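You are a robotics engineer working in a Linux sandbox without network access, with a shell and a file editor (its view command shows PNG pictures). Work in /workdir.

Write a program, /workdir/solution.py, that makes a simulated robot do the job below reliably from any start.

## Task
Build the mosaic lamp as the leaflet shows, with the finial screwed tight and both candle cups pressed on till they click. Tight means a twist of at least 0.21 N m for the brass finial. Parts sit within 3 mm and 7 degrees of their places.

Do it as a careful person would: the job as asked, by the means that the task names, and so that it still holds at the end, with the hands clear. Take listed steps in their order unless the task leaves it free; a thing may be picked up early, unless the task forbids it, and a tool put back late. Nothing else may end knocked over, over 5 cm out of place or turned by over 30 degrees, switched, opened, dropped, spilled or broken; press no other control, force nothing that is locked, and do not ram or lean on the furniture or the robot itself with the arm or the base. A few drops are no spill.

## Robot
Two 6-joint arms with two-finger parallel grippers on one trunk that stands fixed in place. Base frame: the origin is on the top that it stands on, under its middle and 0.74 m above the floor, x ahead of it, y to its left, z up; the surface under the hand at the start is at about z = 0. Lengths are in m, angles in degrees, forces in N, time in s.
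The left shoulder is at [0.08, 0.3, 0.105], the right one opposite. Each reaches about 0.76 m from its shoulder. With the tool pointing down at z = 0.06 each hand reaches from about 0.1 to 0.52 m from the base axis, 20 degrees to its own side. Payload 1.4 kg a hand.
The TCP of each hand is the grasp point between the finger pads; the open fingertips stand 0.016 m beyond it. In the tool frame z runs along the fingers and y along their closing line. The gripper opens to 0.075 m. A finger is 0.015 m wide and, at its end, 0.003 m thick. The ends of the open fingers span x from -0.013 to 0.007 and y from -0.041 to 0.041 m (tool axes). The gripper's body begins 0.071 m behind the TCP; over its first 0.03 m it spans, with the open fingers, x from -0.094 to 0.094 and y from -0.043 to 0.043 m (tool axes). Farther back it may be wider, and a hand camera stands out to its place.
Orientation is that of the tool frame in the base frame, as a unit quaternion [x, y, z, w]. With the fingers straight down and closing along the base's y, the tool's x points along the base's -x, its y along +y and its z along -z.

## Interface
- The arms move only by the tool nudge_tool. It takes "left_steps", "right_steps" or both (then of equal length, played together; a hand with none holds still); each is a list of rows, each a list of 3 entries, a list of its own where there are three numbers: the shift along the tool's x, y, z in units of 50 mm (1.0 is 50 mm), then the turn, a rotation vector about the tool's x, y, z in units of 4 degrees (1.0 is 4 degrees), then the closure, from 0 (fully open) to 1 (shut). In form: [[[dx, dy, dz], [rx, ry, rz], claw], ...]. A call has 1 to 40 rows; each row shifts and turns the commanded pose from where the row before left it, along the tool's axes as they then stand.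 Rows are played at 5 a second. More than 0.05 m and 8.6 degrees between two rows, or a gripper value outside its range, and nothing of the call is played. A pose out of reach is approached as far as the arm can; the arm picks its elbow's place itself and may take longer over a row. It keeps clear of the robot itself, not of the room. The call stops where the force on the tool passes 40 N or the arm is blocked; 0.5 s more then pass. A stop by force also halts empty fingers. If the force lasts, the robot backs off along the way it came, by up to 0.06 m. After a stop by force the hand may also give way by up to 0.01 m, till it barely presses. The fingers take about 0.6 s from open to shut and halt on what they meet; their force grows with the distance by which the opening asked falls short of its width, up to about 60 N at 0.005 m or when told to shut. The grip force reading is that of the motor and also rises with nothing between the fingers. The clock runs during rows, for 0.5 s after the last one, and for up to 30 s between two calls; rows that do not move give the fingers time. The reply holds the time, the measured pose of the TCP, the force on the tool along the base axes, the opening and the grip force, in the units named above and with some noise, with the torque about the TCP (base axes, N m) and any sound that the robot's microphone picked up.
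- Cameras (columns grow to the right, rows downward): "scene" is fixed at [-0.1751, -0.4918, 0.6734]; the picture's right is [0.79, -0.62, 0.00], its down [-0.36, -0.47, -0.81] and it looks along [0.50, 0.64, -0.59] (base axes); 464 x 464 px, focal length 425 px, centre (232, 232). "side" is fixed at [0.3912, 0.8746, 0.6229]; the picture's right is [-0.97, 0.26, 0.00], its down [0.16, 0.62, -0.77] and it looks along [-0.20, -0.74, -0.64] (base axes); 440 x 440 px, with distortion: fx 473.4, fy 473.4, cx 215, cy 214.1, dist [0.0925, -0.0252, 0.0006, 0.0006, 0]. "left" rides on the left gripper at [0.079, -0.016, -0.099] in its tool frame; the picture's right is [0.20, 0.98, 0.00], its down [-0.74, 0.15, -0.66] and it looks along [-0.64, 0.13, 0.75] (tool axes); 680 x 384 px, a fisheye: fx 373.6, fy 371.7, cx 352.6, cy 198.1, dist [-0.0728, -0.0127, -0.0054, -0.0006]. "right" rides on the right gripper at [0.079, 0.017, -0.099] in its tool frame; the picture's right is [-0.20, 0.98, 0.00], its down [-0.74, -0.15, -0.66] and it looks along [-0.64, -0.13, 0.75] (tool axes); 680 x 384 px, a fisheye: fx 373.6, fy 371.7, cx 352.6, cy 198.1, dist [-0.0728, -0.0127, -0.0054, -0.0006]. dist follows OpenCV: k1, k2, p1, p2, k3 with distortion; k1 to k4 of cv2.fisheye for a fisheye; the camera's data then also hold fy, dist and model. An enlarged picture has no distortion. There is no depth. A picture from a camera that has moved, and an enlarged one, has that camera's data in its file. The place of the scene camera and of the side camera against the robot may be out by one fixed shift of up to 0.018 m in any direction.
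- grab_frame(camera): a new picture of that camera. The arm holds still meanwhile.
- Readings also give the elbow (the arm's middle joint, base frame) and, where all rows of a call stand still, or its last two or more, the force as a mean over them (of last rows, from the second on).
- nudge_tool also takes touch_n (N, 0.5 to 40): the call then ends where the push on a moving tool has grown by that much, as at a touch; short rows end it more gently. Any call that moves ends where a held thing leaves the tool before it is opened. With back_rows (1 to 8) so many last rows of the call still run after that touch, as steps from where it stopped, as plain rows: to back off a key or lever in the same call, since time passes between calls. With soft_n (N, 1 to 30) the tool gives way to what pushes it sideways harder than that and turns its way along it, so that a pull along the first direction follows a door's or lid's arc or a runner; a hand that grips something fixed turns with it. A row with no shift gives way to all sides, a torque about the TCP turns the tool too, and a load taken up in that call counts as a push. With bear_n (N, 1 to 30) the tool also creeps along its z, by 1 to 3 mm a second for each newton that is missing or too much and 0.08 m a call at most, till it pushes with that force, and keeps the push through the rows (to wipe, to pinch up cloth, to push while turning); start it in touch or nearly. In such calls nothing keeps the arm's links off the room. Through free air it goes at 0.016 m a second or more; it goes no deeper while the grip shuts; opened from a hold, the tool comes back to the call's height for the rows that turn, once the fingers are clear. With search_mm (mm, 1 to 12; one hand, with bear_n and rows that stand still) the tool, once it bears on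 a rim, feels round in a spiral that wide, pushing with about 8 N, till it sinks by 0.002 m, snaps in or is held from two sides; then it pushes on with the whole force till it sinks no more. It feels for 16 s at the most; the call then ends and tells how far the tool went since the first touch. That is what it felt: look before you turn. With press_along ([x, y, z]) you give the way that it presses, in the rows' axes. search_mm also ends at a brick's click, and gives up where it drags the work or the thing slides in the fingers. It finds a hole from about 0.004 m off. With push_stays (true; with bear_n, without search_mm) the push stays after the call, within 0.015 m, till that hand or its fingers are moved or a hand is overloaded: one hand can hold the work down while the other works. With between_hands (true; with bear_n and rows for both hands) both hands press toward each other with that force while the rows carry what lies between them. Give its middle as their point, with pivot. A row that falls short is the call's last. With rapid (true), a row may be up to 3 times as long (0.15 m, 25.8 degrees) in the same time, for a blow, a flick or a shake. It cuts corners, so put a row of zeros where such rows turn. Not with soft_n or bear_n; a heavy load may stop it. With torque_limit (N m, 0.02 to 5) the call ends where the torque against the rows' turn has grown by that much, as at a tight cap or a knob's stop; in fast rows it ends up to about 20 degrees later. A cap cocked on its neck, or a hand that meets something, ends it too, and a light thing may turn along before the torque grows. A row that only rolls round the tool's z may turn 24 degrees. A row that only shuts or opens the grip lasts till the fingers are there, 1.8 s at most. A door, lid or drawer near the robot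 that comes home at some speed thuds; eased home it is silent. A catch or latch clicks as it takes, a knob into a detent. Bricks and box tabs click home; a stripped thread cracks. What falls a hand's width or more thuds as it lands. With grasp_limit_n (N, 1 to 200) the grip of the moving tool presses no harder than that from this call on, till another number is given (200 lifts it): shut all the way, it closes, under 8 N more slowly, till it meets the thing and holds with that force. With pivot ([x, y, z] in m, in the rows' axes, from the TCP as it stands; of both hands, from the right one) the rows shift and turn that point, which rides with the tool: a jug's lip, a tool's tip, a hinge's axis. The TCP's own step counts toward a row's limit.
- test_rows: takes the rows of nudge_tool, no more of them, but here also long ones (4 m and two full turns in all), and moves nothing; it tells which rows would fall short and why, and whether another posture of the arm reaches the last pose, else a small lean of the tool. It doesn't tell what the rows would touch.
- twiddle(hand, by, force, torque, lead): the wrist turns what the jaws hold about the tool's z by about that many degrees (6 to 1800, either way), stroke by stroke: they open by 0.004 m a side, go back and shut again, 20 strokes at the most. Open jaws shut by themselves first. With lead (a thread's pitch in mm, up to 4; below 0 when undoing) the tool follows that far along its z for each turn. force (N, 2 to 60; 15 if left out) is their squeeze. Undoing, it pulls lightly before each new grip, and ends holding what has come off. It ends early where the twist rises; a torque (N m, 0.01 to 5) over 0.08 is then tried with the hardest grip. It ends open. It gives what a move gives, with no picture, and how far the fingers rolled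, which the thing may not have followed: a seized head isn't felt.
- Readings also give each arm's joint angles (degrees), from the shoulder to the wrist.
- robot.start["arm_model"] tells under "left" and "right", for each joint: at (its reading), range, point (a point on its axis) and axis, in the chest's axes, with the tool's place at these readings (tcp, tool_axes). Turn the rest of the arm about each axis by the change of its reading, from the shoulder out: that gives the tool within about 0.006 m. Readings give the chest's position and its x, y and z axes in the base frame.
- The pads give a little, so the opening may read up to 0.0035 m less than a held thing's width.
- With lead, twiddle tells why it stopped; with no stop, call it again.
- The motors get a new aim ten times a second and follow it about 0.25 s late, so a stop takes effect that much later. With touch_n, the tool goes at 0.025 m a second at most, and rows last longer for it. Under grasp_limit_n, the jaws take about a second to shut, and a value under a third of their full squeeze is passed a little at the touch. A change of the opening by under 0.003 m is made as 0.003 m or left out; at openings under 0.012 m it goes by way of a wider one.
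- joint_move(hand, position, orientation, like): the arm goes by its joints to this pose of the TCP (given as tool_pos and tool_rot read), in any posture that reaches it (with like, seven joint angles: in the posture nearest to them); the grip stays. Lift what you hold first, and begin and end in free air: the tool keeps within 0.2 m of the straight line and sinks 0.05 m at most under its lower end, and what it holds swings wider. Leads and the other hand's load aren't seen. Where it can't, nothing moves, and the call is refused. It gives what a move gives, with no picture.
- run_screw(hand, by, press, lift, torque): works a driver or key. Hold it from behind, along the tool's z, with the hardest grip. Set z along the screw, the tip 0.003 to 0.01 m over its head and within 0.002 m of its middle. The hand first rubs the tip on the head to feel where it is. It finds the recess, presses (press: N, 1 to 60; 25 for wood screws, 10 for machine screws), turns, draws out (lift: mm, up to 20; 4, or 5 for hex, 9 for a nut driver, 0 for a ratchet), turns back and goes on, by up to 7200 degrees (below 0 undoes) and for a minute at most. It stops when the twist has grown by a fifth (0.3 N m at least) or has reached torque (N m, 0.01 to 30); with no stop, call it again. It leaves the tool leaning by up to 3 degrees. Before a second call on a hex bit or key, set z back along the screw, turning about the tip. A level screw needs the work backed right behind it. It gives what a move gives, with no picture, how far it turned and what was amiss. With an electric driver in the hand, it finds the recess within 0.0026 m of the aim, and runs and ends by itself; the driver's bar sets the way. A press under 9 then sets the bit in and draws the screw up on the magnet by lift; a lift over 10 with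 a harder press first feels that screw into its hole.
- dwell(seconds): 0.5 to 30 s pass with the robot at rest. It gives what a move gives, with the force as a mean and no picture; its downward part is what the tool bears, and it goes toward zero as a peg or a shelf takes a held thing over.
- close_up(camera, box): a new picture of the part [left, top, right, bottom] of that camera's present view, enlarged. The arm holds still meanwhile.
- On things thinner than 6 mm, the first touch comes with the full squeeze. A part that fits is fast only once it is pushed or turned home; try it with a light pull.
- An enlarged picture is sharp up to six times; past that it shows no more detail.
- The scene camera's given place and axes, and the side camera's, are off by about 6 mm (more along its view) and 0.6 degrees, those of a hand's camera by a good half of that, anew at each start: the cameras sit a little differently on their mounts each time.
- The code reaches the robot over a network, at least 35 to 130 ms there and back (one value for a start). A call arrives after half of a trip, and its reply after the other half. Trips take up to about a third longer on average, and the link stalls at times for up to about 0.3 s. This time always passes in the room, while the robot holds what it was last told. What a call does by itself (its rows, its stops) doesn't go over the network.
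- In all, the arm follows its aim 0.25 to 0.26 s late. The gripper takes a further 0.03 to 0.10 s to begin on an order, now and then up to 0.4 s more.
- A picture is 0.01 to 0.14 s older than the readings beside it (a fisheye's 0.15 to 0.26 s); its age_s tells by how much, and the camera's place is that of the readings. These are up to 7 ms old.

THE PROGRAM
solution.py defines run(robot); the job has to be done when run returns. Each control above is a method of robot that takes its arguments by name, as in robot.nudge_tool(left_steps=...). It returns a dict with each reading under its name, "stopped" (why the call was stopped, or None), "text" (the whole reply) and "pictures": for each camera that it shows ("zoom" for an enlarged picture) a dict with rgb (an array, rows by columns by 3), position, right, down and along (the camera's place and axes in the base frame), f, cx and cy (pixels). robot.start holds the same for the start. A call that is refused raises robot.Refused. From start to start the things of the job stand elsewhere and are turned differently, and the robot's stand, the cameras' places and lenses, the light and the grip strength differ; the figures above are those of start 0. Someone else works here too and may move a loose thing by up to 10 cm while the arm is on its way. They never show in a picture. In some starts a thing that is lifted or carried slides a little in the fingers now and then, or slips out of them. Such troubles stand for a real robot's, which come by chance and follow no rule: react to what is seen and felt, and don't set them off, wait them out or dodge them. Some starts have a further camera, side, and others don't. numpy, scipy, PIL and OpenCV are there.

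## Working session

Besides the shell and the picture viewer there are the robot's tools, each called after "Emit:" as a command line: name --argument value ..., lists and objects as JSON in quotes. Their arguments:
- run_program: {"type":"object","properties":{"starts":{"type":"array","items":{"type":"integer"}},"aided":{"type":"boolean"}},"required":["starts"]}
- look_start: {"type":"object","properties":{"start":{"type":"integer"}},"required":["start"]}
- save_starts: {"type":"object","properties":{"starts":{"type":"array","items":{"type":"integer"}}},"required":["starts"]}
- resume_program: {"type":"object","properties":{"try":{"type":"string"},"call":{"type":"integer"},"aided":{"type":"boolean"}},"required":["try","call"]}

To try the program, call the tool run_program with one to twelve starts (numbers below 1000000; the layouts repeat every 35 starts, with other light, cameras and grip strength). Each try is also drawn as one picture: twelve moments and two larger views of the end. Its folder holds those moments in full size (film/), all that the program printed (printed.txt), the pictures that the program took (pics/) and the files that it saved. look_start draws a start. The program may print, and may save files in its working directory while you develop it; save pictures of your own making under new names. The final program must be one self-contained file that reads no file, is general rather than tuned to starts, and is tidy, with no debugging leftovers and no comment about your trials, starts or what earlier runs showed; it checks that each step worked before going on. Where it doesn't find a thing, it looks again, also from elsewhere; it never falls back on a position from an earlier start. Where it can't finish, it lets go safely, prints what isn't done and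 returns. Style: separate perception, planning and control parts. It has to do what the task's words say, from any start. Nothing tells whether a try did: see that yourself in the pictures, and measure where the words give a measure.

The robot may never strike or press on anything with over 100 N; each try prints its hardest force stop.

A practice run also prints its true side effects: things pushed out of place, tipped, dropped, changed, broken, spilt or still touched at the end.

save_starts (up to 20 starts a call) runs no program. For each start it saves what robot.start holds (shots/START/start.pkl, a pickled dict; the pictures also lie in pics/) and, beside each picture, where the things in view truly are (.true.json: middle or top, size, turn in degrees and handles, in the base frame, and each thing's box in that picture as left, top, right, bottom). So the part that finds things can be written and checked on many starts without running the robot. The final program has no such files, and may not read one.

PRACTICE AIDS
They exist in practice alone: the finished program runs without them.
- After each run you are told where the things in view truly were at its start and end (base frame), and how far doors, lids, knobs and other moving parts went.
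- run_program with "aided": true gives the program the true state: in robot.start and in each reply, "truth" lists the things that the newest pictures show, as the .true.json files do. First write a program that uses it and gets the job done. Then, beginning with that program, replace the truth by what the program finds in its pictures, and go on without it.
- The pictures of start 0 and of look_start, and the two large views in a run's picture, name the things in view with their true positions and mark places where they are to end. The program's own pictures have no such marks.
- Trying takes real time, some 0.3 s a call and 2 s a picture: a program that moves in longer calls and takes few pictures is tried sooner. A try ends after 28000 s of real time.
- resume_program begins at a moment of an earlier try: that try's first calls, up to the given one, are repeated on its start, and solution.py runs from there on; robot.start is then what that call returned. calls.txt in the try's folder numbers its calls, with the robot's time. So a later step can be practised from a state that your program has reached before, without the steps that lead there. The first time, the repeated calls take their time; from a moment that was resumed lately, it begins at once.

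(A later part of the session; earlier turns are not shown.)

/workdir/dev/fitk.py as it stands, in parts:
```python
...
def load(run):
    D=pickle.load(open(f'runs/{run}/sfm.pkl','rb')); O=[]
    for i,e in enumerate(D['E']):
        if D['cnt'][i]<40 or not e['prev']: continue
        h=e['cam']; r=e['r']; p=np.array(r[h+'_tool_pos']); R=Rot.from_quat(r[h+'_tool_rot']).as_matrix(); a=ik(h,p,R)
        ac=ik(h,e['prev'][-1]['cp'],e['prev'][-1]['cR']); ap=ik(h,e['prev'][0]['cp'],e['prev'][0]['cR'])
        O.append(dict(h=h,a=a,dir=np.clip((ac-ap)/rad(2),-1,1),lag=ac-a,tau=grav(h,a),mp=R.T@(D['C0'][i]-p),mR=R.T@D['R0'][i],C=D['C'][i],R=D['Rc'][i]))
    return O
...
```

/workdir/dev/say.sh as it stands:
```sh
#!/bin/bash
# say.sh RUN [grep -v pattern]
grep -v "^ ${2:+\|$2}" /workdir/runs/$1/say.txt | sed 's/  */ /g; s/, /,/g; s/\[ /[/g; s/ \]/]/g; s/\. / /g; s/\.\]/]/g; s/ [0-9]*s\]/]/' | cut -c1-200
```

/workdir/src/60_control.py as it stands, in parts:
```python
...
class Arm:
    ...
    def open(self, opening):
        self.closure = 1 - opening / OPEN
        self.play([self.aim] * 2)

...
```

```bash
cd /workdir && dev/say.sh 021_start1030 'lowered\|twist\|turned\|press \|above\|pecked' | head -150
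```

```text
[7] confirm foot False 0.7546 1.598 [293.2 -43.7 -17.2]
[9] confirm collar False 0.8131 0.5859 [345.5 117 4.6]
[14] confirm bracket False 0.7035 0.9788 [273.4 192.3 4.4]
[15] confirm red bead False 0.8403 0.5477 [196.8 270.7 4.9]
[16] confirm finial False 0.7085 0.4498 [200.2 105.7 3.3]
[21] confirm bell False 0.8725 0.5368 [346.3 272 4.8]
[31] confirm blue bead False 0.7261 1.112 [198.9 186.7 5.7]
[42] confirm foot True 0.7261 3.003 [287 -32.9 17.4]
[51] confirm cup False 0.6675 3.109 [174.1 -390.3 9.6]
[52] confirm candle False 0.7355 0.7454 [243.9 -384.1 8.4]
[53] confirm candle False 0.824 0.7732 [253.4 -320.6 8.6]
[58] confirm shade False 0.7736 1.894 [329.7 -394.3 2.7]
[59] confirm shade False 0.7566 1.81 [332.6 -286.3 6.3]
[70] confirm cup False 0.7409 2.429 [174.2 -282.8 7.6]
[73] scene foot:[281.3 -78 0.5] bell:[339.3 261.1 3.7] blue bead:[187.6 184 4.2] collar:[335.3 100.8 3.4] bracket:[262.6 187.3 4.1] red bead:[189.5 269.1 4.5] finial:[185.6 103.8 3.8] cup:[170.9 -390.
[73] left off [-0.6 0.1 -0.6 -2.9 -2.5 -1.3] base [-7.8 1.2 0.9] [0.1 0.1 -0] mount [-0 -1.5 -0.5]
[73] right off [-1 -0.5 0.3 5.3 -1.2 1.5] base [11.1 0.7 -7.1] [-0.4 -0.6 -0] mount [-2.6 -0.1 -6.9]
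[73] == step 0 bell real 259
[73] plan bell left -25 0.66 0.27
[82] shut 0.0546 [0 0 -0.9 0 0.2 -0.1]
[87] raw grip [-0.9 0 0.6 0.4 -0.2 0.2] 0.818 1.104
[87] grip [-0.6 0 0.3 0.2 -0.2 0.3] opening 0.0546
[87] base True ['foot'] [-0.1 0.3 0.1] from foot [-0.1 -0.1 29]
[107] placed 1 [-0.1 -1.1 -0.2 0.1 0.3 -0] [285,-71,30,-169,0]
[107] == step 1 blue bead real 377
[107] plan blue bead right -20 0.65 0.57
[117] shut 0.0403 [0.2 0.7 -0.9 -0.1 0.1 0.1]
[122] raw grip [1.1 -0.4 0.2 0.6 0.3 0.3] 0.712 1.745
[122] grip [1 -0.3 0.3 0.3 0.2 0.3] opening 0.0403
[122] base True ['foot','bell'] [0 0 0] from foot [-0.1 -0.1 61]
[139] placed 1 [0.4 -0.5 0.2 -0.6 -0.5 -0] [285,-70,62,119,0]
[139] == step 2 collar real 500
[139] plan collar right 20 0.84 0.72
[148] shut 0.0309 [-0.2 0.7 -0.1 0 -0 -0.1]
[153] raw grip [1.5 -0.1 3.3 0.2 -6.7 -0.1] 0.8045 5.523
[153] grip [1.6 -0.1 3.2 0.2 -6.6 -0.1] opening 0.0307
[153] base True ['blue bead'] [0 0.1 0] from foot [-0.1 -0.1 95]
[167] placed 1 [0.3 -0.1 -0.3 0.4 -0.2 0] [286,-70,96,-61,0]
[167] == step 3 bracket real 588
[168] stem -1.505 0.8491 bearing -137.3
[172] stem -1.401 0.8334 bearing -145.8
[177] stem 0.4901 0.8052 bearing 126.3
[182] stem -1.833 0.7432 bearing -105.4
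[182] plan bracket right 25 0.71 0.67
[190] shut 0.0281 [-0.3 -0.4 -1.5 -0.3 0.1 -0.1]
[195] raw grip [1.4 0 0.3 -0.4 -0.1 -0.4] 0.603 1.706
[195] grip [1.2 -0 0.6 -0.3 -0.1 -0.4] opening 0.0277
[195] base True ['collar'] [-0 -0 -0] from foot [-0.1 -0.2 107]
[211] placed 0 [0 0 -0 0 0 0] [285,-70,108,-94,0]
[215] placed 0 [-0 0 -0 0 0 0] [285,-70,108,-94,0]
[220] placed 0 [0 0 -0 0 0 0] [285,-70,108,-94,0]
[220] TROUBLE the bracket does not rest in its place [285,-70,108,-94,0]
[221] stem -6.27 0.4383 bearing 126.9
[226] stem -6.541 0.3767 bearing -145.1
[231] stem -1.794 0.4233 bearing 126.2
[236] stem -7.599 0.5182 bearing -105.8
[445] TROUBLE the bracket is nowhere to be seen [285,-70,108,-94,0]
[450] placed 1 [-0.1 0.1 -0 -0 -0.4 0.6] [285,-70,108,-94,0]
[450] == step 4 red bead real 1557
[458] plan red bead right 35 0.66 0.77
[459] TROUBLE the right arm was stopped on its way [185,275,4,-90,0]
[460] plan red bead left 25 0.74 0.69
[469] shut 0.0286 [0.2 0.6 -1 0 0.2 -0.2]
[474] raw grip [-0.2 0 0 0 0.2 -0] 0.8357 0.2101
[474] grip [-0.1 0 -0 0 0.2 -0] opening 0.0286
[474] base False ['bracket','collar'] [-0.1 -0.1 0] from foot [-0 -0.1 123]
[487] placed 1 [-0.4 -0.1 -0.2 0 0.2 0] [285,-70,124,154,0]
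[487] == step 5 finial real 1656
[487] plan finial right 14 0.87 0.73
[496] shut 0.0267 [-0.6 0.5 0.4 -0.2 -0.1 -0.1]
[501] raw grip [1.2 -0.1 -0.8 0.5 0.6 -0.1] 0.8433 1.059
[501] grip [0.5 -0 0.1 0.2 0.4 -0.1] opening 0.0267
[501] base False ['red bead','collar','bracket'] [-0.1 0.1 0] from foot [0 -0.1 147]
[553] TEXT stopped in row 23 (right hand): the torque grew by the amount asked; the commanded pose is now the measured one
[575] placed 1 [-0.3 -0.2 0.1 -0.2 -0.5 -0] [285,-70,148,41,0]
[575] == step 6 cup real 2129
[576] plan cup right 11 0.72 0.76
[584] shut 0.0561 [0.3 -0.1 -1 0.4 0 0.1]
[589] TROUBLE the cup does not sit in the fingers as it should [280,-153,156,140,1]
[590] raw grip [2.1 -0.1 -2.3 0.1 -0.9 0.1] 0.6969 2.715
[590] grip [1.4 -0.2 -1.2 0.1 -1 -0] opening 0.0552
[590] base True ['bell','finial','foot'] [-0.7 0 -0.1] from foot [-8.4 -79.6 118.9]
[600] TEXT heard: snap
[606] placed 1 [-0.3 -0.4 1 0.2 -0.4 -0] [279,-150,120,140,0]
[606] == step 7 cup real 2240
[607] anyhow cup right -25 0.16 0.16
[615] shut 0.0561 [0.7 -0.6 0.4 -0.3 0.3 -0]
[616] aside [335.1 102.3 3.2] 0.004591
[624] plan cup left 17 0.85 0.7
[633] shut 0.0569 [0.8 0.5 -2.3 0.1 0.2 0.1]
[638] raw grip [0.1 -0.2 1 0 0 -0] 0.7299 1.145
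[638] grip [0.3 -0.2 0.8 0 0 -0] opening 0.0569
[638] base True ['bracket','blue bead','foot','collar','bell'] [-0.1 0.3 -0.2] from foot [8.2 79.9 118.7]
[648] TEXT heard: snap
[654] placed 1 [-0.8 0.8 0.8 -0.3 0.1 0] [291,10,120,-156,0]
[654] == step 8 candle real 2417
[655] plan candle right 15 0.81 0.61
[664] shut 0.0351 [-1.2 -0.1 -1.9 -0.1 0.3 -0]
[669] raw grip [-1 -0 1.3 -0.1 0.3 -0] 0.6755 1.243
[669] grip [-0.5 0.1 0.4 -0 0.3 0] opening 0.0351
[669] base True ['red bead','blue bead','finial','collar','cup','cup'] [0 0.6 -0.6] from foot [-9.1 -79.5 135.3]
[679] placed 1 [0.6 0.4 0.1 -0.1 0.9 0] [279,-149,137,34,0]
[679] == step 9 candle real 2490
[680] plan candle right 15 0.85 0.58
[688] shut 0.0351 [0.2 0.8 -1.1 0.2 0.1 0.3]
[693] raw grip [-0.3 -0.4 1 0.2 0 -0.1] 0.6548 1.271
[693] grip [0.1 -0.3 0.4 0.1 0 -0.1] opening 0.0351
[693] base True ['finial','cup'] [-0.3 -0.4 0.6] from foot [7.4 79.6 135.3]
[703] placed 1 [-0.7 1 0 -0.7 0.7 0] [290,11,137,50,0]
[703] == step 10 shade real 2561
[703] plan shade right 20 0.88 0.72
[706] TROUBLE the shade is not where it was [292,-385,4,-89,0]
[714] confirm shade False 0.7651 1.118 [279.2 -391.7 4.2]
[732] settle [(0,756),(0,754),(0,757),(0,753),(180,133),(180,138),(180,138),(180,139)] [0.76,0.76,0.77,0.85]
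[732] found shade [279 -391.6 39.4] 0.3443 [292,-385,4,-89,0]
[733] plan shade right 20 0.88 0.72
[742] shut 0.0567 [0.8 -0.1 -0.9 0.2 -0.1 0.3]
[747] raw grip [1.3 -0.2 -0.2 0 -0.3 -0] 0.7162 1.477
[747] grip [1.1 -0.2 0.1 -0 -0.3 0] opening 0.0556
[747] base True ['red bead','blue bead','finial','collar','cup','candle','cup'] [-0.1 0.1 0.1] from foot [-9.4 -79.5 139.3]
[759] placed 1 [-0.9 0.1 -0.2 0.1 -0.2 -0] [278,-150,140,-69,0]
[759] == step 11 shade real 2777
[759] plan shade right 20 0.88 0.65
[767] shut 0.0556 [-0.2 0.4 -2.1 -0 0.2 0.1]
[772] raw grip [0.6 0.1 -0.9 0.1 -0.5 -0] 0.7409 0.8888
[772] grip [0.3 0.1 -0.4 0.1 -0.4 -0.1] opening 0.0556
[772] base True ['cup','candle'] [-0 -0 0.1] from foot [7.4 79.3 139.5]
[784] placed 1 [-0.5 0.1 -0.2 0.1 -0.1 -0] [290,10,140,-55,0]
```

```bash
cd /workdir && cat src/30_vision.py src/38_scene.py
```

```text
# ======================================================================================
# Perception: fitting shapes to pictures
# ======================================================================================

class Picture:
    """One picture of a hand camera, plain (fisheye) or enlarged, with its lens."""

    def __init__(self, data):
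        self.rgb = np.asarray(data["rgb"], np.uint8)
        self.focal = np.array([data["f"], data.get("fy", data["f"])], float)
        self.centre = np.array([data["cx"], data["cy"]], float) - 0.8
        self.size = np.array(self.rgb.shape[1::-1])
        self.angles = np.linspace(0, 1.3, 400)
        if data.get("model") == "fisheye":
            self.radii = self.angles * np.polyval([*data["dist"][::-1], 1], self.angles ** 2)
        else:
            self.radii = np.tan(self.angles)
        self.read_pose = pose(data["position"], Rotation.from_matrix(np.c_[data["right"], data["down"], data["along"]]).as_matrix())  #DEV
        self.gradients = {}

    def project(self, points):
        """Pixels of points given in the camera's frame."""
        across = np.maximum(np.hypot(points[..., 0], points[..., 1]), 1e-12)
        radius = np.interp(np.arctan2(across, points[..., 2]), self.angles, self.radii)
        return self.centre + self.focal * points[..., :2] * (radius / across)[..., None]

    def rays(self, pixels):
        flat = (pixels - self.centre) / self.focal
        angle = np.interp(np.linalg.norm(flat, axis=-1), self.radii, self.angles)[..., None]
        return np.concatenate([unit(flat) * np.sin(angle), np.cos(angle)], -1)

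    def shows(self, points, border=4):
        pixels = self.project(points)
        inside = (pixels > border) & (pixels < self.size - 1 - border)
        return inside.all(-1) & (unit(points)[..., 2] > 0.6)

    def box_round(self, points):
        """A square round those of the points that are in view; None if it takes up the view."""
        pixels = self.project(points[self.shows(points, -10)])
        side = max(np.ptp(pixels, axis=0).max() + 40, 140) if len(pixels) else np.inf
        if side > self.size.min():
            return None
        corner = np.clip((pixels.min(0) + pixels.max(0) - side) / 2, 0, self.size - side)
        return [int(value) for value in (*corner, *(corner.astype(int) + side))]

    def edge_strength(self, pixels, normals, blur):
        """How much more the colour changes across than along each given edge, per pixel."""
        if blur not in self.gradients:
            smooth = cv2.GaussianBlur(np.sqrt(self.rgb + np.float32(20)), (0, 0), blur)
            dx, dy = (cv2.Scharr(smooth, -1, *order, scale=blur / 32) for order in ((1, 0), (0, 1)))
            self.gradients[blur] = np.dstack([(dx * dx - dy * dy).sum(2), (2 * dx * dy).sum(2)])
        tensor = cv2.remap(self.gradients[blur], pixels.astype(np.float32), None, cv2.INTER_CUBIC)
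        x, y = normals[..., 0], normals[..., 1]
        return np.sqrt(np.maximum(tensor[..., 0] * (x * x - y * y) + tensor[..., 1] * 2 * x * y, 0))


@dataclass
class Fit:
    """A shape's pose in a camera's frame, as one picture shows it."""
    pose: np.ndarray
    root: np.ndarray      # root @ difference(other pose, pose) + rest is the misfit in sigmas
    rest: np.ndarray
    score: float          # the share of the edges in view that were found
    seen: float           # the share of the edges that nothing else hides
    extent: int           # how many of them that is

    @property
    def evidence(self):
        """Grows with each edge that was found, and falls with each that was missed."""
        return (self.score - 0.4) * self.extent

    def blend(self, guess, spread):
        """The likeliest pose, given a guess and its covariance too, and by how many sigmas
        the fit differs from that guess."""
        misfit = self.root @ difference(guess, self.pose) + self.rest
        weighed = np.linalg.solve(np.eye(6) + self.root @ spread @ self.root.T, misfit)
        return (moved(guess, *(-spread @ self.root.T @ weighed).reshape(2, 3)),
                np.sqrt(misfit @ weighed))


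class Outline:
    """The edges that a shape shows at a pose in a picture; screens are (thing, pose)."""

    def __init__(self, picture, shape, at, screens, most=300):
        edges = shape.edges(inverse(at)[:3, 3], 2 * most)
        points = apply(at, edges[:, :3])
        free = picture.shows(points)
        for screen, where in screens:
            back = inverse(where)
            free[free] = ~screen.hides(apply(back, points[free]), back[:3, 3], 0.8 * MM)
        self.picture, self.seen, self.extent = picture, free.mean(), free.sum()
        self.edges = thinned(edges[free], most)

    def at(self, frame):
        """Pixels, normals, their change with the pose, and pixels per metre of the edges."""
        points = apply(frame, self.edges[:, :3])
        pixels = self.picture.project(points)
        slopes = (self.picture.project(points[:, None] + 1e-5 * np.eye(3)) - pixels[:, None]) / 1e-5
        along = np.einsum("ni,nij->nj", self.edges[:, 3:6] @ frame[:3, :3].T, slopes)
        normals = unit(along[:, ::-1] * [1, -1])
        by_shift = np.einsum("nij,nj->ni", slopes, normals)
        change = np.c_[by_shift, np.cross(points - frame[:3, 3], by_shift)]
        return pixels, normals, change, np.linalg.norm(by_shift, axis=1)


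def slide_to_edges(outline, at, reach):
    """The pose slid across the line of sight, by up to reach, to where edges match best."""
    picture = outline.picture
    pixels, normals, _, scale = outline.at(at)
    pick = slice(None, None, max(1, len(pixels) // 120))
    span = reach * np.median(scale)
    blur = 1.0 if span < 24 else 2.0 if span < 60 else 3.0
    steps = np.arange(-np.ceil(span / blur), np.ceil(span / blur) + 1) * blur
    shifts = np.array([s for s in product(steps, steps) if np.hypot(*s) <= span + blur])
    strength = picture.edge_strength(pixels[pick, None] + shifts, normals[pick, None], blur)
    match = (strength / (strength + 0.6)).mean(0)
    best = shifts[np.argmax(match * (1 - 0.15 * (shifts ** 2).sum(1) / (span + blur) ** 2))]
    middle = apply(at, outline.edges[:, :3].mean(0))
    return moved(at, picture.rays(picture.project(middle) + best) * length(middle) - middle)


def nearest_edges(picture, pixels, normals, window, blur):
    """For each model edge the way, in pixels along its normal, to an edge, and its strength."""
    steps = np.linspace(-1.5, 1.5, 25) * window[:, None]
    strength = picture.edge_strength(pixels[:, None] + steps[..., None] * normals[:, None],
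                                     normals[:, None], blur)
    left, middle, right = strength[:, :-2], strength[:, 1:-1], strength[:, 2:]
    appeal = np.sqrt(middle) * np.exp(-0.5 * (steps[:, 1:-1] / window[:, None]) ** 2)
    appeal *= (middle >= left) & (middle > right)
    best = np.arange(len(pixels)), appeal.argmax(1)
    bend = np.maximum(2 * middle[best] - left[best] - right[best], 1e-6)
    way = steps[:, 1:-1][best] + np.clip((right[best] - left[best]) / bend, -1, 1) * window / 16
    return way, middle[best] * (appeal[best] > 0)


def model_error(at, pixels, scale, blur):
    """The covariance of a fit's errors that do not average out over its edges."""
    size = length(pixels.std(0))
    along = at[:3, 3] * (0.002 + (0.2 + 0.5 * blur.mean()) / size)
    across = 0.05 * MM + 0.15 / np.median(scale)
    return block_diag(np.outer(along, along) + across ** 2 * np.eye(3),
                      (0.2 * DEG + 0.4 / size) ** 2 * np.eye(3))


def fit_shape(picture, shape, guess, spread, screens=(), reach=0.0):
    """Fits a shape to a picture, from a guessed pose in the camera's frame.

    spread is the guess's covariance (6 x 6) and reach how far to look across the line of
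    sight first.  Gives None if too little of the shape is in view.
    """
    at, prior = guess, np.linalg.inv(spread)
    outline = Outline(picture, shape, at, screens)
    if reach and len(outline.edges) >= 20:
        at = slide_to_edges(outline, at, reach)
    for window, renew in ((1.0, reach > 0), (0.8, False), (0.5, True), (0.3, False), (0.2, True),
                          (0.15, False), (0.15, False)):
        if renew:
            outline = Outline(picture, shape, at, screens)
        if len(outline.edges) < 20:
            return None
        pixels, normals, change, scale = outline.at(at)
        blur = outline.edges[:, 6] * scale
        span = 1 + window * (1 + MM * scale)
        way, strength = nearest_edges(picture, pixels, normals, span + blur,
                                      0.7 if window < 0.6 else 1.0)
        sigma = np.hypot(0.3 * span, blur)
        clear = strength ** 2 / (strength ** 2 + 0.2 ** 2)
        step, off = np.zeros(6), difference(at, guess)
        for _ in range(4):
            agree = 1 / (1 + ((way - change @ step) / (1.5 * sigma)) ** 2) ** 2
            rows = change * (0.1 * clear * agree / sigma ** 2)[:, None]
            knowledge = rows.T @ change
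            step = np.linalg.solve(knowledge + prior, rows.T @ way - prior @ off)
        at = moved(at, step[:3], step[3:])
    root = np.linalg.cholesky(knowledge + np.diag([1, 1, 1, 0.01, 0.01, 0.01])).T
    rest = np.linalg.solve(root.T, knowledge @ step - rows.T @ way)
    doubt = np.linalg.inv(np.linalg.cholesky(
        np.eye(6) + root @ model_error(at, pixels, scale, blur) @ root.T))
    score = float((clear * np.sqrt(agree)).mean())
    fit = Fit(at, doubt @ root, doubt @ rest, score, outline.seen, outline.extent)
    fit.dbg = (outline, pixels, normals, way, strength, agree * clear, change, step)  #DEV
    return fit


def best_of(fits):
    return max(filter(None, fits), key=lambda fit: fit.score, default=None)


# ======================================================================================
# Perception: where the parts are
# ======================================================================================

TRAY_FLOOR = 4 * MM
BEARINGS = np.arange(0, 360, 30) * DEG
CLEAR_SCORE, SURE_SCORE, GOOD_SCORE, FAINT_SCORE = 0.78, 0.53, 0.42, 0.3
STANDING_TILT = 6 * DEG
FIT_REACH = 0.025         # a part that may be farther off than this has to be searched for
GRIP_SIGMAS = np.array([0.9 * MM, 0.4 * MM, 0.9 * MM, 0.6 * DEG, 1.5 * DEG, 1.0 * DEG])


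@dataclass(eq=False)
class Part:
    kind: str
    mark: Mark = None         # None while the part is in a hand or its place is not known
    home: Mark = None         # where it was first seen
    last_place: np.ndarray = None
    built_in: bool = False

    @property
    def shape(self):
        return SHAPES[self.kind]

    @property
    def floor(self):
        return 0.0 if self.kind == "foot" else TRAY_FLOOR


@dataclass(eq=False)
class Look:
    """A picture, its view, and the shapes of the hand and its load in the camera's frame."""
    picture: Picture
    view: View
    hand_shapes: list
    sighted: set = field(default_factory=set)


class Scene:
    """Keeps the parts' places up to date from the looks that it is given."""

    def __init__(self, kinds):
        self.estimate = Estimate()
        self.parts = [Part(kind, built_in=kind == "foot") for kind in kinds]
        self.foot = self.parts[kinds.index("foot")]
        self.work_area = []       # points between which nothing but the parts stands
        self.obstacles = []       # points at which the fingers met something unknown
        self.stem_yaw = 0.0

    def known(self):
        return [part for part in self.parts if part.mark]

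    def place(self, part):
        return self.estimate.place(part.mark)

    def on_table(self):
        return [part for part in self.known() if part.shape.lowest(self.place(part)) < 0.022]

    def assume(self, part, at, across, height, tilt):
        """Starts a part's place afresh from a guess and its sigmas."""
        yaw = 5 * DEG if part.shape.turn_period or tilt_of(at) > STANDING_TILT else 1e-4
        part.mark = self.estimate.new_mark(at, [across, across, height, tilt, tilt, yaw])

    def screens(self, look, part, seen):
        """All that may hide some of a part with this pose in the camera's frame."""
        def cone(shape, at):
            rays = unit(apply(at, shape.hull))
            middle = unit(rays.mean(0))
            return middle, np.arccos((rays @ middle).min())

        back, found = inverse(self.estimate.camera(look.view)), list(look.hand_shapes)
        middle, width = cone(part.shape, seen)
        for other in self.known():
            at = back @ self.place(other)
            other_middle, other_width = cone(other.shape, at)
            if other is not part and middle @ other_middle > np.cos(width + other_width):
                found.append((other.shape, at))
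        return found

    def doubt(self, look, part):
        """How far aside a known part may be from where a look is expected to show it."""
        return 2.5 * np.sqrt(np.trace(self.estimate.expect(look.view, part.mark)[1][:2, :2]))

    def is_lost(self, look, part):
        return not part.mark or self.doubt(look, part) > FIT_REACH

    def is_wanted(self, look, part):
        """Whether a look is to be searched for a part: for one whose place is not known, or
        for the only one of a kind while the arm is too little calibrated to find it again.
        The finial has to wait till the bracket, whose pads look like it, is accounted for."""
        if part.kind == "finial" and any(
                other.kind == "bracket" and not other.built_in and self.is_lost(look, other)
                for other in self.parts):
            return False
        is_single = sum(other.kind == part.kind for other in self.parts) == 1
        return self.is_lost(look, part) if is_single else not part.mark

    def fit(self, look, part, least_seen, slack=0.0, farther=0.0):
        """Fits a part near where it is expected; None if too little of it would be in view."""
        guess, spread = self.estimate.expect(look.view, part.mark)
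        guess = moved(guess, unit(guess[:3, 3]) * farther)
        if look.picture.shows(apply(guess, part.shape.hull)).mean() < 0.8 * least_seen:
            return None
        reach = min(self.doubt(look, part), FIT_REACH) + slack
        spread = 3 * spread + covariance(MM + slack / 2, 0.3 * DEG)
        fit = fit_shape(look.picture, part.shape, guess, spread,
                        self.screens(look, part, guess), reach)
        if fit: dev_fit(look, part.kind, fit, self.estimate.surprise(look.view, part.mark, fit))  #DEV
        return fit if fit and fit.seen > least_seen else None

    def keep(self, look, part, fit):
        self.estimate.add(look.view, part.mark, fit)
        look.sighted.add(part)
        part.last_place = self.place(part)[:3, 3]

    def calibrate(self, look):
        """Refines the estimate by the parts that the look shows where they are expected."""
        def coverage(part):
            seen = self.estimate.predict(look.view, part.mark)[0]
            return look.picture.shows(apply(seen, part.shape.hull), 20).mean() - length(seen[:3, 3])

        for part in sorted(set(self.known()) - look.sighted, key=coverage, reverse=True):
            if self.is_lost(look, part):
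                continue
            fit = self.fit(look, part, 0.3 if part.built_in else 0.5)
            if (fit and fit.score > GOOD_SCORE
                    and self.estimate.surprise(look.view, part.mark, fit) < 5):
                self.keep(look, part, fit)

    def calibrate_fingers(self, look, opening):
        fit = fit_fingers(look.picture, look.view.hand, opening)
        if fit: dev_fit(look, "fingers", fit, self.estimate.surprise(look.view, None, fit))  #DEV
        if fit and fit.score > 0.6:
            self.estimate.add(look.view, None, fit)

    def follow(self, look, part, slack):
        """Finds a part that may have shifted by up to slack; tells whether it did."""
        fit = self.fit(look, part, 0.08, slack)
        if fit and fit.score < SURE_SCORE:
            fit = best_of(self.fit(look, part, 0.08, slack, slack * i) for i in range(-2, 3))
        if not fit or fit.score < GOOD_SCORE:
            return False
        if self.estimate.surprise(look.view, part.mark, fit) > 4.5:
            self.assume(part, self.place(part), 0.01, 2 * MM, 0.5 * DEG)
        self.keep(look, part, fit)
        return True

    def fit_anew(self, look, part, at, reach):
        """Fits a part near a pose in the room that this very view has suggested."""
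        seen = inverse(self.estimate.camera(look.view)) @ at
        spread = covariance(4 * MM, DEG)
        spread[3:, 3:] += np.outer(seen[:3, 2], seen[:3, 2]) * (5 * DEG) ** 2
        screens = self.screens(look, part, seen)
        fit = fit_shape(look.picture, part.shape, seen, spread, screens, reach)  #DEV
        if fit: dev_fit(look, "new " + part.kind, fit, 0)  #DEV
        return fit  #DEV
        return fit_shape(look.picture, part.shape, seen, spread, screens, reach)

    def candidates(self, look, part):
        """Poses at which a look seems to show the part standing, the likeliest first."""
        def is_vacant(point, radius):
            return all(self.gap(other, point, radius) > margin for other, margin in margins.items())

        margins = {other: self.doubt(look, other) * (1 if other.kind == part.kind else -1)
                   for other in self.on_table() if other is not part}
        camera, shape = self.estimate.camera(look.view), part.shape
        spots = spots_near(camera, 0.48) + UP * part.floor
        fits = [self.fit_anew(look, part, camera @ inverse(likely) @ at, 3 * MM)
                for likely in self.estimate.likely_cameras(look.view)
                for at in likely_places(look.picture, likely, part.kind, spots, is_vacant)]
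        fits = [fit for fit in fits if fit and fit.score > FAINT_SCORE
                and fit.seen > (0.6 if part is self.foot else 0.8)]
        return apart((camera @ fit.pose for fit in sorted(fits, key=lambda fit: -fit.score)),
                     shape.middle, shape.solids[0].radius, 2)

    def confirm(self, look, part, at, height):
        """Takes a candidate for the part if a close look bears it out; height is its z's sigma."""
        fit, before = self.fit_anew(look, part, at, 2 * MM), part.mark
        if not fit or fit.score < (GOOD_SCORE if part is self.foot else SURE_SCORE):
            return False
        if not part.mark:
            upright = pose([*at[:2, 3], part.floor], UP * yaw_of(at))
            self.assume(part, upright, 0.05, height, 0.1 * DEG)
        dev_say("confirm", part.kind, bool(before), fit.score, self.estimate.surprise(look.view, part.mark, fit), at[:3, 3] / MM)  #DEV
        if self.estimate.surprise(look.view, part.mark, fit) > 6:
            part.mark = before
            return False
        part.home = part.home or part.mark
        self.keep(look, part, fit)
        return True

    def fallen_places(self, look, part):
        """Points at which a look seems to show the part lying, the likeliest first."""
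        camera, shape = self.estimate.camera(look.view), part.shape
        others = self.on_table()
        poses = matches(look.picture, camera, part.kind, spots_near(camera, 0.36) + UP * part.floor,
                        [shape.lying(90 * DEG, bearing) for bearing in BEARINGS])
        vacant = (at for at in poses if all(
            self.gap(other, apply(at, shape.middle), 0.7 * shape.radius) > 0 for other in others))
        return [apply(at, shape.middle)
                for at in apart(vacant, shape.middle, 1.6 * shape.radius, 3)]

    def fit_freely(self, look, part, at, rounds):
        """Fits a part near a pose in the room, leaving it free to tilt."""
        fit, seen = None, inverse(self.estimate.camera(look.view)) @ at
        screens, spread = self.screens(look, part, seen), covariance(4 * MM, 10 * DEG)
        for reach in 8 * MM / 2 ** np.arange(rounds):
            fit = fit_shape(look.picture, part.shape, seen, spread, screens, reach)
            seen = fit.pose if fit else seen
        return fit

    def fallen_poses(self, look, part, point):
        """The poses in which a part may lie at a point, to judge by a close-up."""
        def strongest(poses, rounds, most):
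            fits = sorted(filter(None, (self.fit_freely(look, part, at, rounds) for at in poses)),
                          key=lambda fit: -fit.score)[:most]
            if rounds > 1 and fits: dev_fit(look, "fallen " + part.kind, fits[0], 0)  #DEV
            return {fit.score: self.estimate.camera(look.view) @ fit.pose for fit in fits}

        guesses = [moved(part.shape.lying(*angles), [*point[:2], part.floor])
                   for angles in [(0, 0), *product(np.arange(30, 121, 30) * DEG, BEARINGS)]]
        found = strongest(strongest(guesses, 1, 8).values(), 4, 3)
        return [at for score, at in found.items() if score > SURE_SCORE]

    def settle(self, looks, part, poses):
        """Gives a part that one of the poses, or of their reverses, which the looks bear out
        best; in doubt the more upright one.  It takes two looks that agree."""
        def backing(guess):
            evidence = sum(fit.evidence for fit in fits[guess] if fit)
            return evidence * (1 - 0.04 * tilt_of(guesses[guess]))

        reverse = pose(UP * part.shape.solids[0].top, (0, np.pi, 0))
        guesses = poses + [at @ reverse for at in poses]
        fits = [[self.fit_freely(look, part, guess, 3) for look in looks] for guess in guesses]
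        good = [(look, fit) for look, fit in zip(looks, fits[max(range(len(fits)), key=backing)])
                if fit and fit.score > SURE_SCORE and fit.seen > 0.4]
        dev_say("settle", [(round(tilt_of(g) / DEG), round(backing(i))) for i, g in enumerate(guesses)], [round(fit.score, 2) for _, fit in good])  #DEV
        if len(good) > 1:
            look, fit = max(good, key=lambda pair: pair[1].evidence)
            at = self.estimate.camera(look.view) @ fit.pose
            if tilt_of(at) < STANDING_TILT:
                self.assume(part, part.shape.standing(at), 3 * MM, 3 * MM, 0.5 * DEG)
            else:
                turn = part.shape.lying(tilt_of(at), np.arctan2(at[1, 2], at[0, 2]))[:3, :3]
                self.assume(part, pose(at[:3, 3], turn), 3 * MM, 3 * MM, 3 * DEG)
            if sum(self.follow(look, part, 2 * MM) for look, _ in good) < 2:
                part.mark = None

    def measure_stem(self, look):
        """How clearly a look shows the square stem, as a score, and how the stem is turned."""
        foot, camera = self.place(self.foot), self.estimate.camera(look.view)
        upright, shoulder = camera[2, :3], apply(foot, UP * SHOULDER_HEIGHT)
        spread = covariance(2 * MM, 0.3 * DEG)
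        spread[3:, 3:] += np.outer(upright, upright) * (10 * DEG) ** 2
        screens = self.screens(look, self.foot, inverse(camera) @ foot)
        best = best_of(fit_shape(look.picture, SHOULDER, inverse(camera) @ pose(shoulder, UP * yaw),
                                 spread, screens, 2 * MM) for yaw in np.arange(0, 90, 7.5) * DEG)
        if best: dev_fit(look, "stem", best, 0); dev_say("stem", wrap(yaw_of(camera @ best.pose), 90 * DEG) / DEG, best.score, "bearing", np.arctan2(*(camera[:3, 3] - shoulder)[1::-1]) / DEG)  #DEV
        return (best.score, wrap(yaw_of(camera @ best.pose), 90 * DEG)) if best else (0.0, 0.0)

    def gap(self, part, point, radius):
        """By how much something round that stood at a point would stay clear of a part."""
        return min(length((apply(self.place(part), solid.origin + part.shape.middle) - point)[:2])
                   - 0.8 * (radius + solid.radius)
                   for solid in part.shape.solids if isinstance(solid, Lathe))

    def free_spots(self, part):
        """Poses at which parts have stood, and that now have room for this one."""
        owners = [part] if part.shape.turn_period else self.parts
        spots = [self.estimate.place(owner.home) for owner in owners if owner.home]
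        radius = part.shape.solids[0].radius
        return [spot for spot in spots
                if all(self.gap(other, spot[:3, 3], radius) > 0 for other in self.on_table())]

    def measure_grip(self, look, part, grip):
        """The pose of a held part in the tool's frame, given the last known one, from which
        it may have slid down or swung round the fingers' line.  None if it isn't seen."""
        def fit_from(guess):
            for reach in (6 * MM, 0, 0):
                fit = fit_shape(look.picture, part.shape, guess, covariance(3 * MM, 4 * DEG),
                                look.hand_shapes[:1], reach)
                guess = fit.pose if fit else guess
            return fit

        tool = inverse(self.estimate.mount(look.view.hand))
        fit = fit_from(tool @ grip)
        if not fit or fit.score < CLEAR_SCORE:
            swung = (pose(PAD_MIDDLE, (0, swing * DEG, 0)) @ pose(-PAD_MIDDLE) @ grip
                     for swing in (-20, -10, 0, 10, 20))
            other = best_of(fit_from(tool @ guess @ pose(-UP * slide * MM))
                            for guess, slide in product(swung, (0, 8)))
            if other and other.score > (fit.score + 0.06 if fit else 0):
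                fit = other
        if fit: dev_fit(look, "held " + part.kind, fit, 0)  #DEV
        if not fit or fit.score < GOOD_SCORE:
            return None
        axes = block_diag(tool[:3, :3], tool[:3, :3]) * GRIP_SIGMAS
        seen, surprise = fit.blend(tool @ grip, axes @ axes.T)
        dev_say("raw grip", difference(inverse(tool) @ fit.pose, grip) * DEV_UNITS, fit.score, float(surprise))  #DEV
        if surprise > 3.5:
            seen = fit.blend(tool @ grip, surprise ** 2 * axes @ axes.T)[0]
        return inverse(tool) @ seen
```

```bash
cd /workdir && cat dev/fits.py dev/moves.py; dev/say.sh 021_start1030 | sed -n '/^\[182\]/,/^\[211\]/p'; python3 - <<'E'
import pickle,numpy as np
L=pickle.load(open('runs/021_start1030/log.pkl','rb'))
for n,name,k,r in L['calls']:
    if 188<=n<=210:
        t=[t for t in r.get('truth',[]) if 'bracket' in t['name']]
        print(n,name,r.get('right_opening'),r.get('right_contact_force'),r.get('right_moment'),[(x['centre'],x['yaw'],x['tilt']) for x in t])
    if n in(451,452,458,459): print(n,name,r['text'][:400].replace('\n',' | '))
E
```

```text
"""fits.py out RUN call[,call...] [RUN calls ...] : pictures with logged fits"""
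import sys; exec(open('/workdir/dev/lib.py').read())
import os
def shot(run,n,L={},marks=True):
    L[run]=log_of(run)
    f=L[run]['pic'][n]; im=cv2.imread(f); k=0
    for e in L[run]['ev']:
        if e[0]=='fit' and e[1]==n:
            if marks:
                for a,b in zip(e[6],e[7]): cv2.circle(im,tuple((a*16).astype(int)),14,(0,255,0) if b>.35 else (255,0,255),-1,cv2.LINE_AA,4)
            k+=1; cv2.putText(im,f'{n} {e[2]} {e[3]:.2f} {e[4]:.2f} {e[5]:.1f}',(4,16*k),0,.5,(0,0,0),3); cv2.putText(im,f'{n} {e[2]} {e[3]:.2f} {e[4]:.2f} {e[5]:.1f}',(4,16*k),0,.5,(255,255,255),1)
    return im
def sheet(ims,out,H=420,W=1700):
    ims=[cv2.resize(i,(int(i.shape[1]*H/i.shape[0]),H),interpolation=cv2.INTER_AREA) for i in ims]; rows=[[]]
    for i in ims:
        if sum(j.shape[1] for j in rows[-1])+i.shape[1]>W: rows.append([])
        rows[-1].append(i)
    rows=[np.hstack(r) for r in rows]; w=max(r.shape[1] for r in rows)
    cv2.imwrite(out,np.vstack([np.pad(r,((0,0),(0,w-r.shape[1]),(0,0))) for r in rows]))
if __name__=='__main__' and sys.argv[0].endswith('fits.py'):
    a=sys.argv[2:]; sheet([shot(r,int(n),marks=not os.environ.get('PLAIN')) for r,ns in zip(a[::2],a[1::2]) for n in ns.split(',')],sys.argv[1],int(os.environ.get('H',420)))
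import sys; exec(open('/workdir/dev/lib.py').read())
L=pickle.load(open(f'/workdir/runs/{sys.argv[1]}/log.pkl','rb')); a,b=int(sys.argv[2]),int(sys.argv[3])
C={c[0]:c for c in L['calls']}
for e in L['ev']:
    if e[0]=='move' and a<=e[1]<=b:
        d=e[3]; h=e[2]; qc=joints_for(h,d['cmd']); r=C[e[1]][3]
        print(e[1],len(C[e[1]][2][h+'_steps']),'q',(d['q']/DEG).round(1),'cmd-q',(qc-d['q'])/DEG,'aim-q',(d['aim']-d['q'])/DEG,'F',r[h+'_contact_force'],'M',r[h+'_moment'])
[182] stem -1.833 0.7432 bearing -105.4
[182] plan bracket right 25 0.71 0.67
[190] shut 0.0281 [-0.3 -0.4 -1.5 -0.3 0.1 -0.1]
[195] raw grip [1.4 0 0.3 -0.4 -0.1 -0.4] 0.603 1.706
[195] grip [1.2 -0 0.6 -0.3 -0.1 -0.4] opening 0.0277
[195] base True ['collar'] [-0 -0 -0] from foot [-0.1 -0.2 107]
[199] above [0.3 -0.4 -1.7 -0.2 -0 -0.1]
[204] lowered [-1.8 -0.3 -0.5 -0.1 0.4 0] [0.3 0 1.2]
[211] placed 0 [0 0 -0 0 0 0] [285,-70,108,-94,0]
188 nudge_tool 0.0426 [0.7, 2.6, 1.1] [-0.01, 0.01, -0.02] [([0.26, 0.195, 0.016], -90.0, 0)]
189 nudge_tool 0.0426 [-0.2, -0.6, 0.1] [0.0, -0.02, 0.0] [([0.26, 0.195, 0.016], -90.0, 0)]
190 nudge_tool 0.0281 [-0.4, 1.6, 1.8] [-0.04, -0.01, -0.01] [([0.261, 0.195, 0.016], -90.0, 0)]
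191 nudge_tool 0.0281 [-0.5, -0.3, -1.7] [0.05, 0.0, -0.01] [([0.26, 0.192, 0.064], -90.0, 1)]
192 nudge_tool 0.0277 [-0.2, 0.7, -0.3] [-0.05, -0.01, -0.01] [([0.285, -0.071, 0.184], -93.0, 1)]
193 nudge_tool 0.0277 [0.4, 1.0, -0.5] [0.03, 0.02, 0.01] [([0.285, -0.071, 0.184], -93.0, 1)]
194 grab_frame None None None [([0.285, -0.071, 0.184], -93.0, 1)]
195 close_up None None None [([0.285, -0.071, 0.184], -93.0, 1)]
196 nudge_tool 0.0277 [-0.3, -0.6, -2.3] [-0.04, -0.02, 0.05] [([0.286, -0.073, 0.182], -94.0, 1)]
197 nudge_tool 0.0277 [0.7, -0.1, -1.2] [0.0, 0.01, -0.04] [([0.287, -0.071, 0.179], -94.0, 1)]
198 nudge_tool 0.0277 [0.7, 0.5, -1.0] [-0.01, -0.02, 0.03] [([0.287, -0.071, 0.177], -94.0, 0)]
199 nudge_tool 0.0277 [0.3, 0.3, -0.6] [-0.04, -0.03, -0.02] [([0.287, -0.071, 0.173], -94.0, 0)]
200 nudge_tool 0.0277 [1.0, 0.4, -0.6] [-0.06, 0.01, 0.03] [([0.286, -0.071, 0.167], -94.0, 0)]
201 nudge_tool 0.0277 [1.3, 0.3, -1.2] [-0.01, 0.06, 0.02] [([0.286, -0.071, 0.154], -94.0, 0)]
202 nudge_tool 0.0277 [0.2, 0.3, -0.3] [-0.05, 0.02, 0.03] [([0.286, -0.07, 0.141], -94.0, 1)]
203 nudge_tool 0.0277 [0.7, -0.3, -0.6] [0.01, -0.02, 0.02] [([0.285, -0.07, 0.128], -94.0, 1)]
204 nudge_tool 0.0277 [0.3, 0.0, 1.2] [-0.05, -0.02, -0.01] [([0.285, -0.07, 0.12], -94.0, 1)]
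205 nudge_tool 0.0407 [1.1, 0.9, 0.3] [-0.01, 0.0, -0.02] [([0.285, -0.07, 0.12], -94.0, 0)]
206 nudge_tool 0.0407 [-0.6, -1.1, -0.3] [0.01, 0.0, -0.02] [([0.285, -0.07, 0.12], -94.0, 0)]
207 nudge_tool 0.0748 [0.3, 0.0, 0.0] [-0.02, -0.03, 0.01] [([0.285, -0.07, 0.12], -94.0, 0)]
208 nudge_tool 0.0748 [0.2, 1.2, 0.8] [0.0, 0.01, 0.04] [([0.285, -0.07, 0.12], -94.0, 0)]
209 nudge_tool 0.0748 [0.3, 0.5, 1.0] [-0.02, -0.02, 0.06] [([0.285, -0.07, 0.12], -94.0, 0)]
210 grab_frame None None None [([0.285, -0.07, 0.12], -94.0, 0)]
451 test_rows left hand would fall short: row 4, 5, 6, 7 (row 4: the arm would meet the robot's body; short by 0.004 m and 1.0 degrees; no clear posture reaches the last pose from here; it does with the tool turned by [-5.0, 13.0, 5.0] degrees about the base axes)
452 test_rows left hand would fall short: row 5, 6, 7 (row 5: the arm would meet the robot's body; short by 0.021 m and 0.0 degrees; no clear posture reaches the last pose from here; it does with the tool turned by [-2.0, 14.0, 5.0] degrees about the base axes)
458 test_rows left hand would fall short: row 4, 5, 6, 7 (row 4: the arm would meet the robot's body; short by 0.005 m and 1.0 degrees; no clear posture reaches the last pose from here; it does with the tool turned by [-3.0, 13.0, 6.0] degrees about the base axes)
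459 nudge_tool time: 851.8 | left_tool_pos: [0.1805, 0.4217, 0.2212] | left_tool_rot: [-0.378, 0.909, 0.067, 0.16] | left_contact_force: [0.6, 0.3, -1.2] | left_moment: [0.0, -0.03, 0.02] | left_opening: 0.0745 | left_finger_force: 0.0 | left_joint angles: [-45.1, -25.3, 0.0, 101.1, 84.1, 90.2, 0.0] | left_elbow: [-0.0049, 0.234, 0.3441] | right_tool_pos: [0.165, 0.2893, 0.1071] | right_tool_rot: [-0.6, 0.717, 0.245, 0.258] | right_c
```

```bash
cd /workdir && H=560 python3 dev/fits.py /tmp/a.png 021_start1030 195,211,589,590,450,177; python3 - <<'E'
import pickle,numpy as np
L=pickle.load(open('runs/021_start1030/log.pkl','rb'))
for n,name,k,r in L['calls']:
    if n in(459,): print(n,name,r['text'][400:].replace('\n',' | '), r['stopped'])
E
```

```text
459 nudge_tool ontact_force: [0.7, 2.0, 1.1] | right_moment: [-0.03, 0.04, 0.02] | right_opening: 0.0748 | right_finger_force: 0.1 | right_joint angles: [79.0, 50.6, 0.0, 43.4, 44.6, 87.0, 0.3] | right_elbow: [0.103, -0.0799, 0.2731] | right hand out of reach, approached as far as the arm can: row 15 (row 15: the arm would meet the other arm; short by 0.005 m and 0.0 degrees) | right joints allow a turn about the tool's z of: [90.0, 0.0] | chest position: [-0.0, -0.0, 0.1051] | chest axes: [[1.0, 0.0, 0.0], [0.0, 1.0, 0.0], [0.0, 0.0, 1.0]] None
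```

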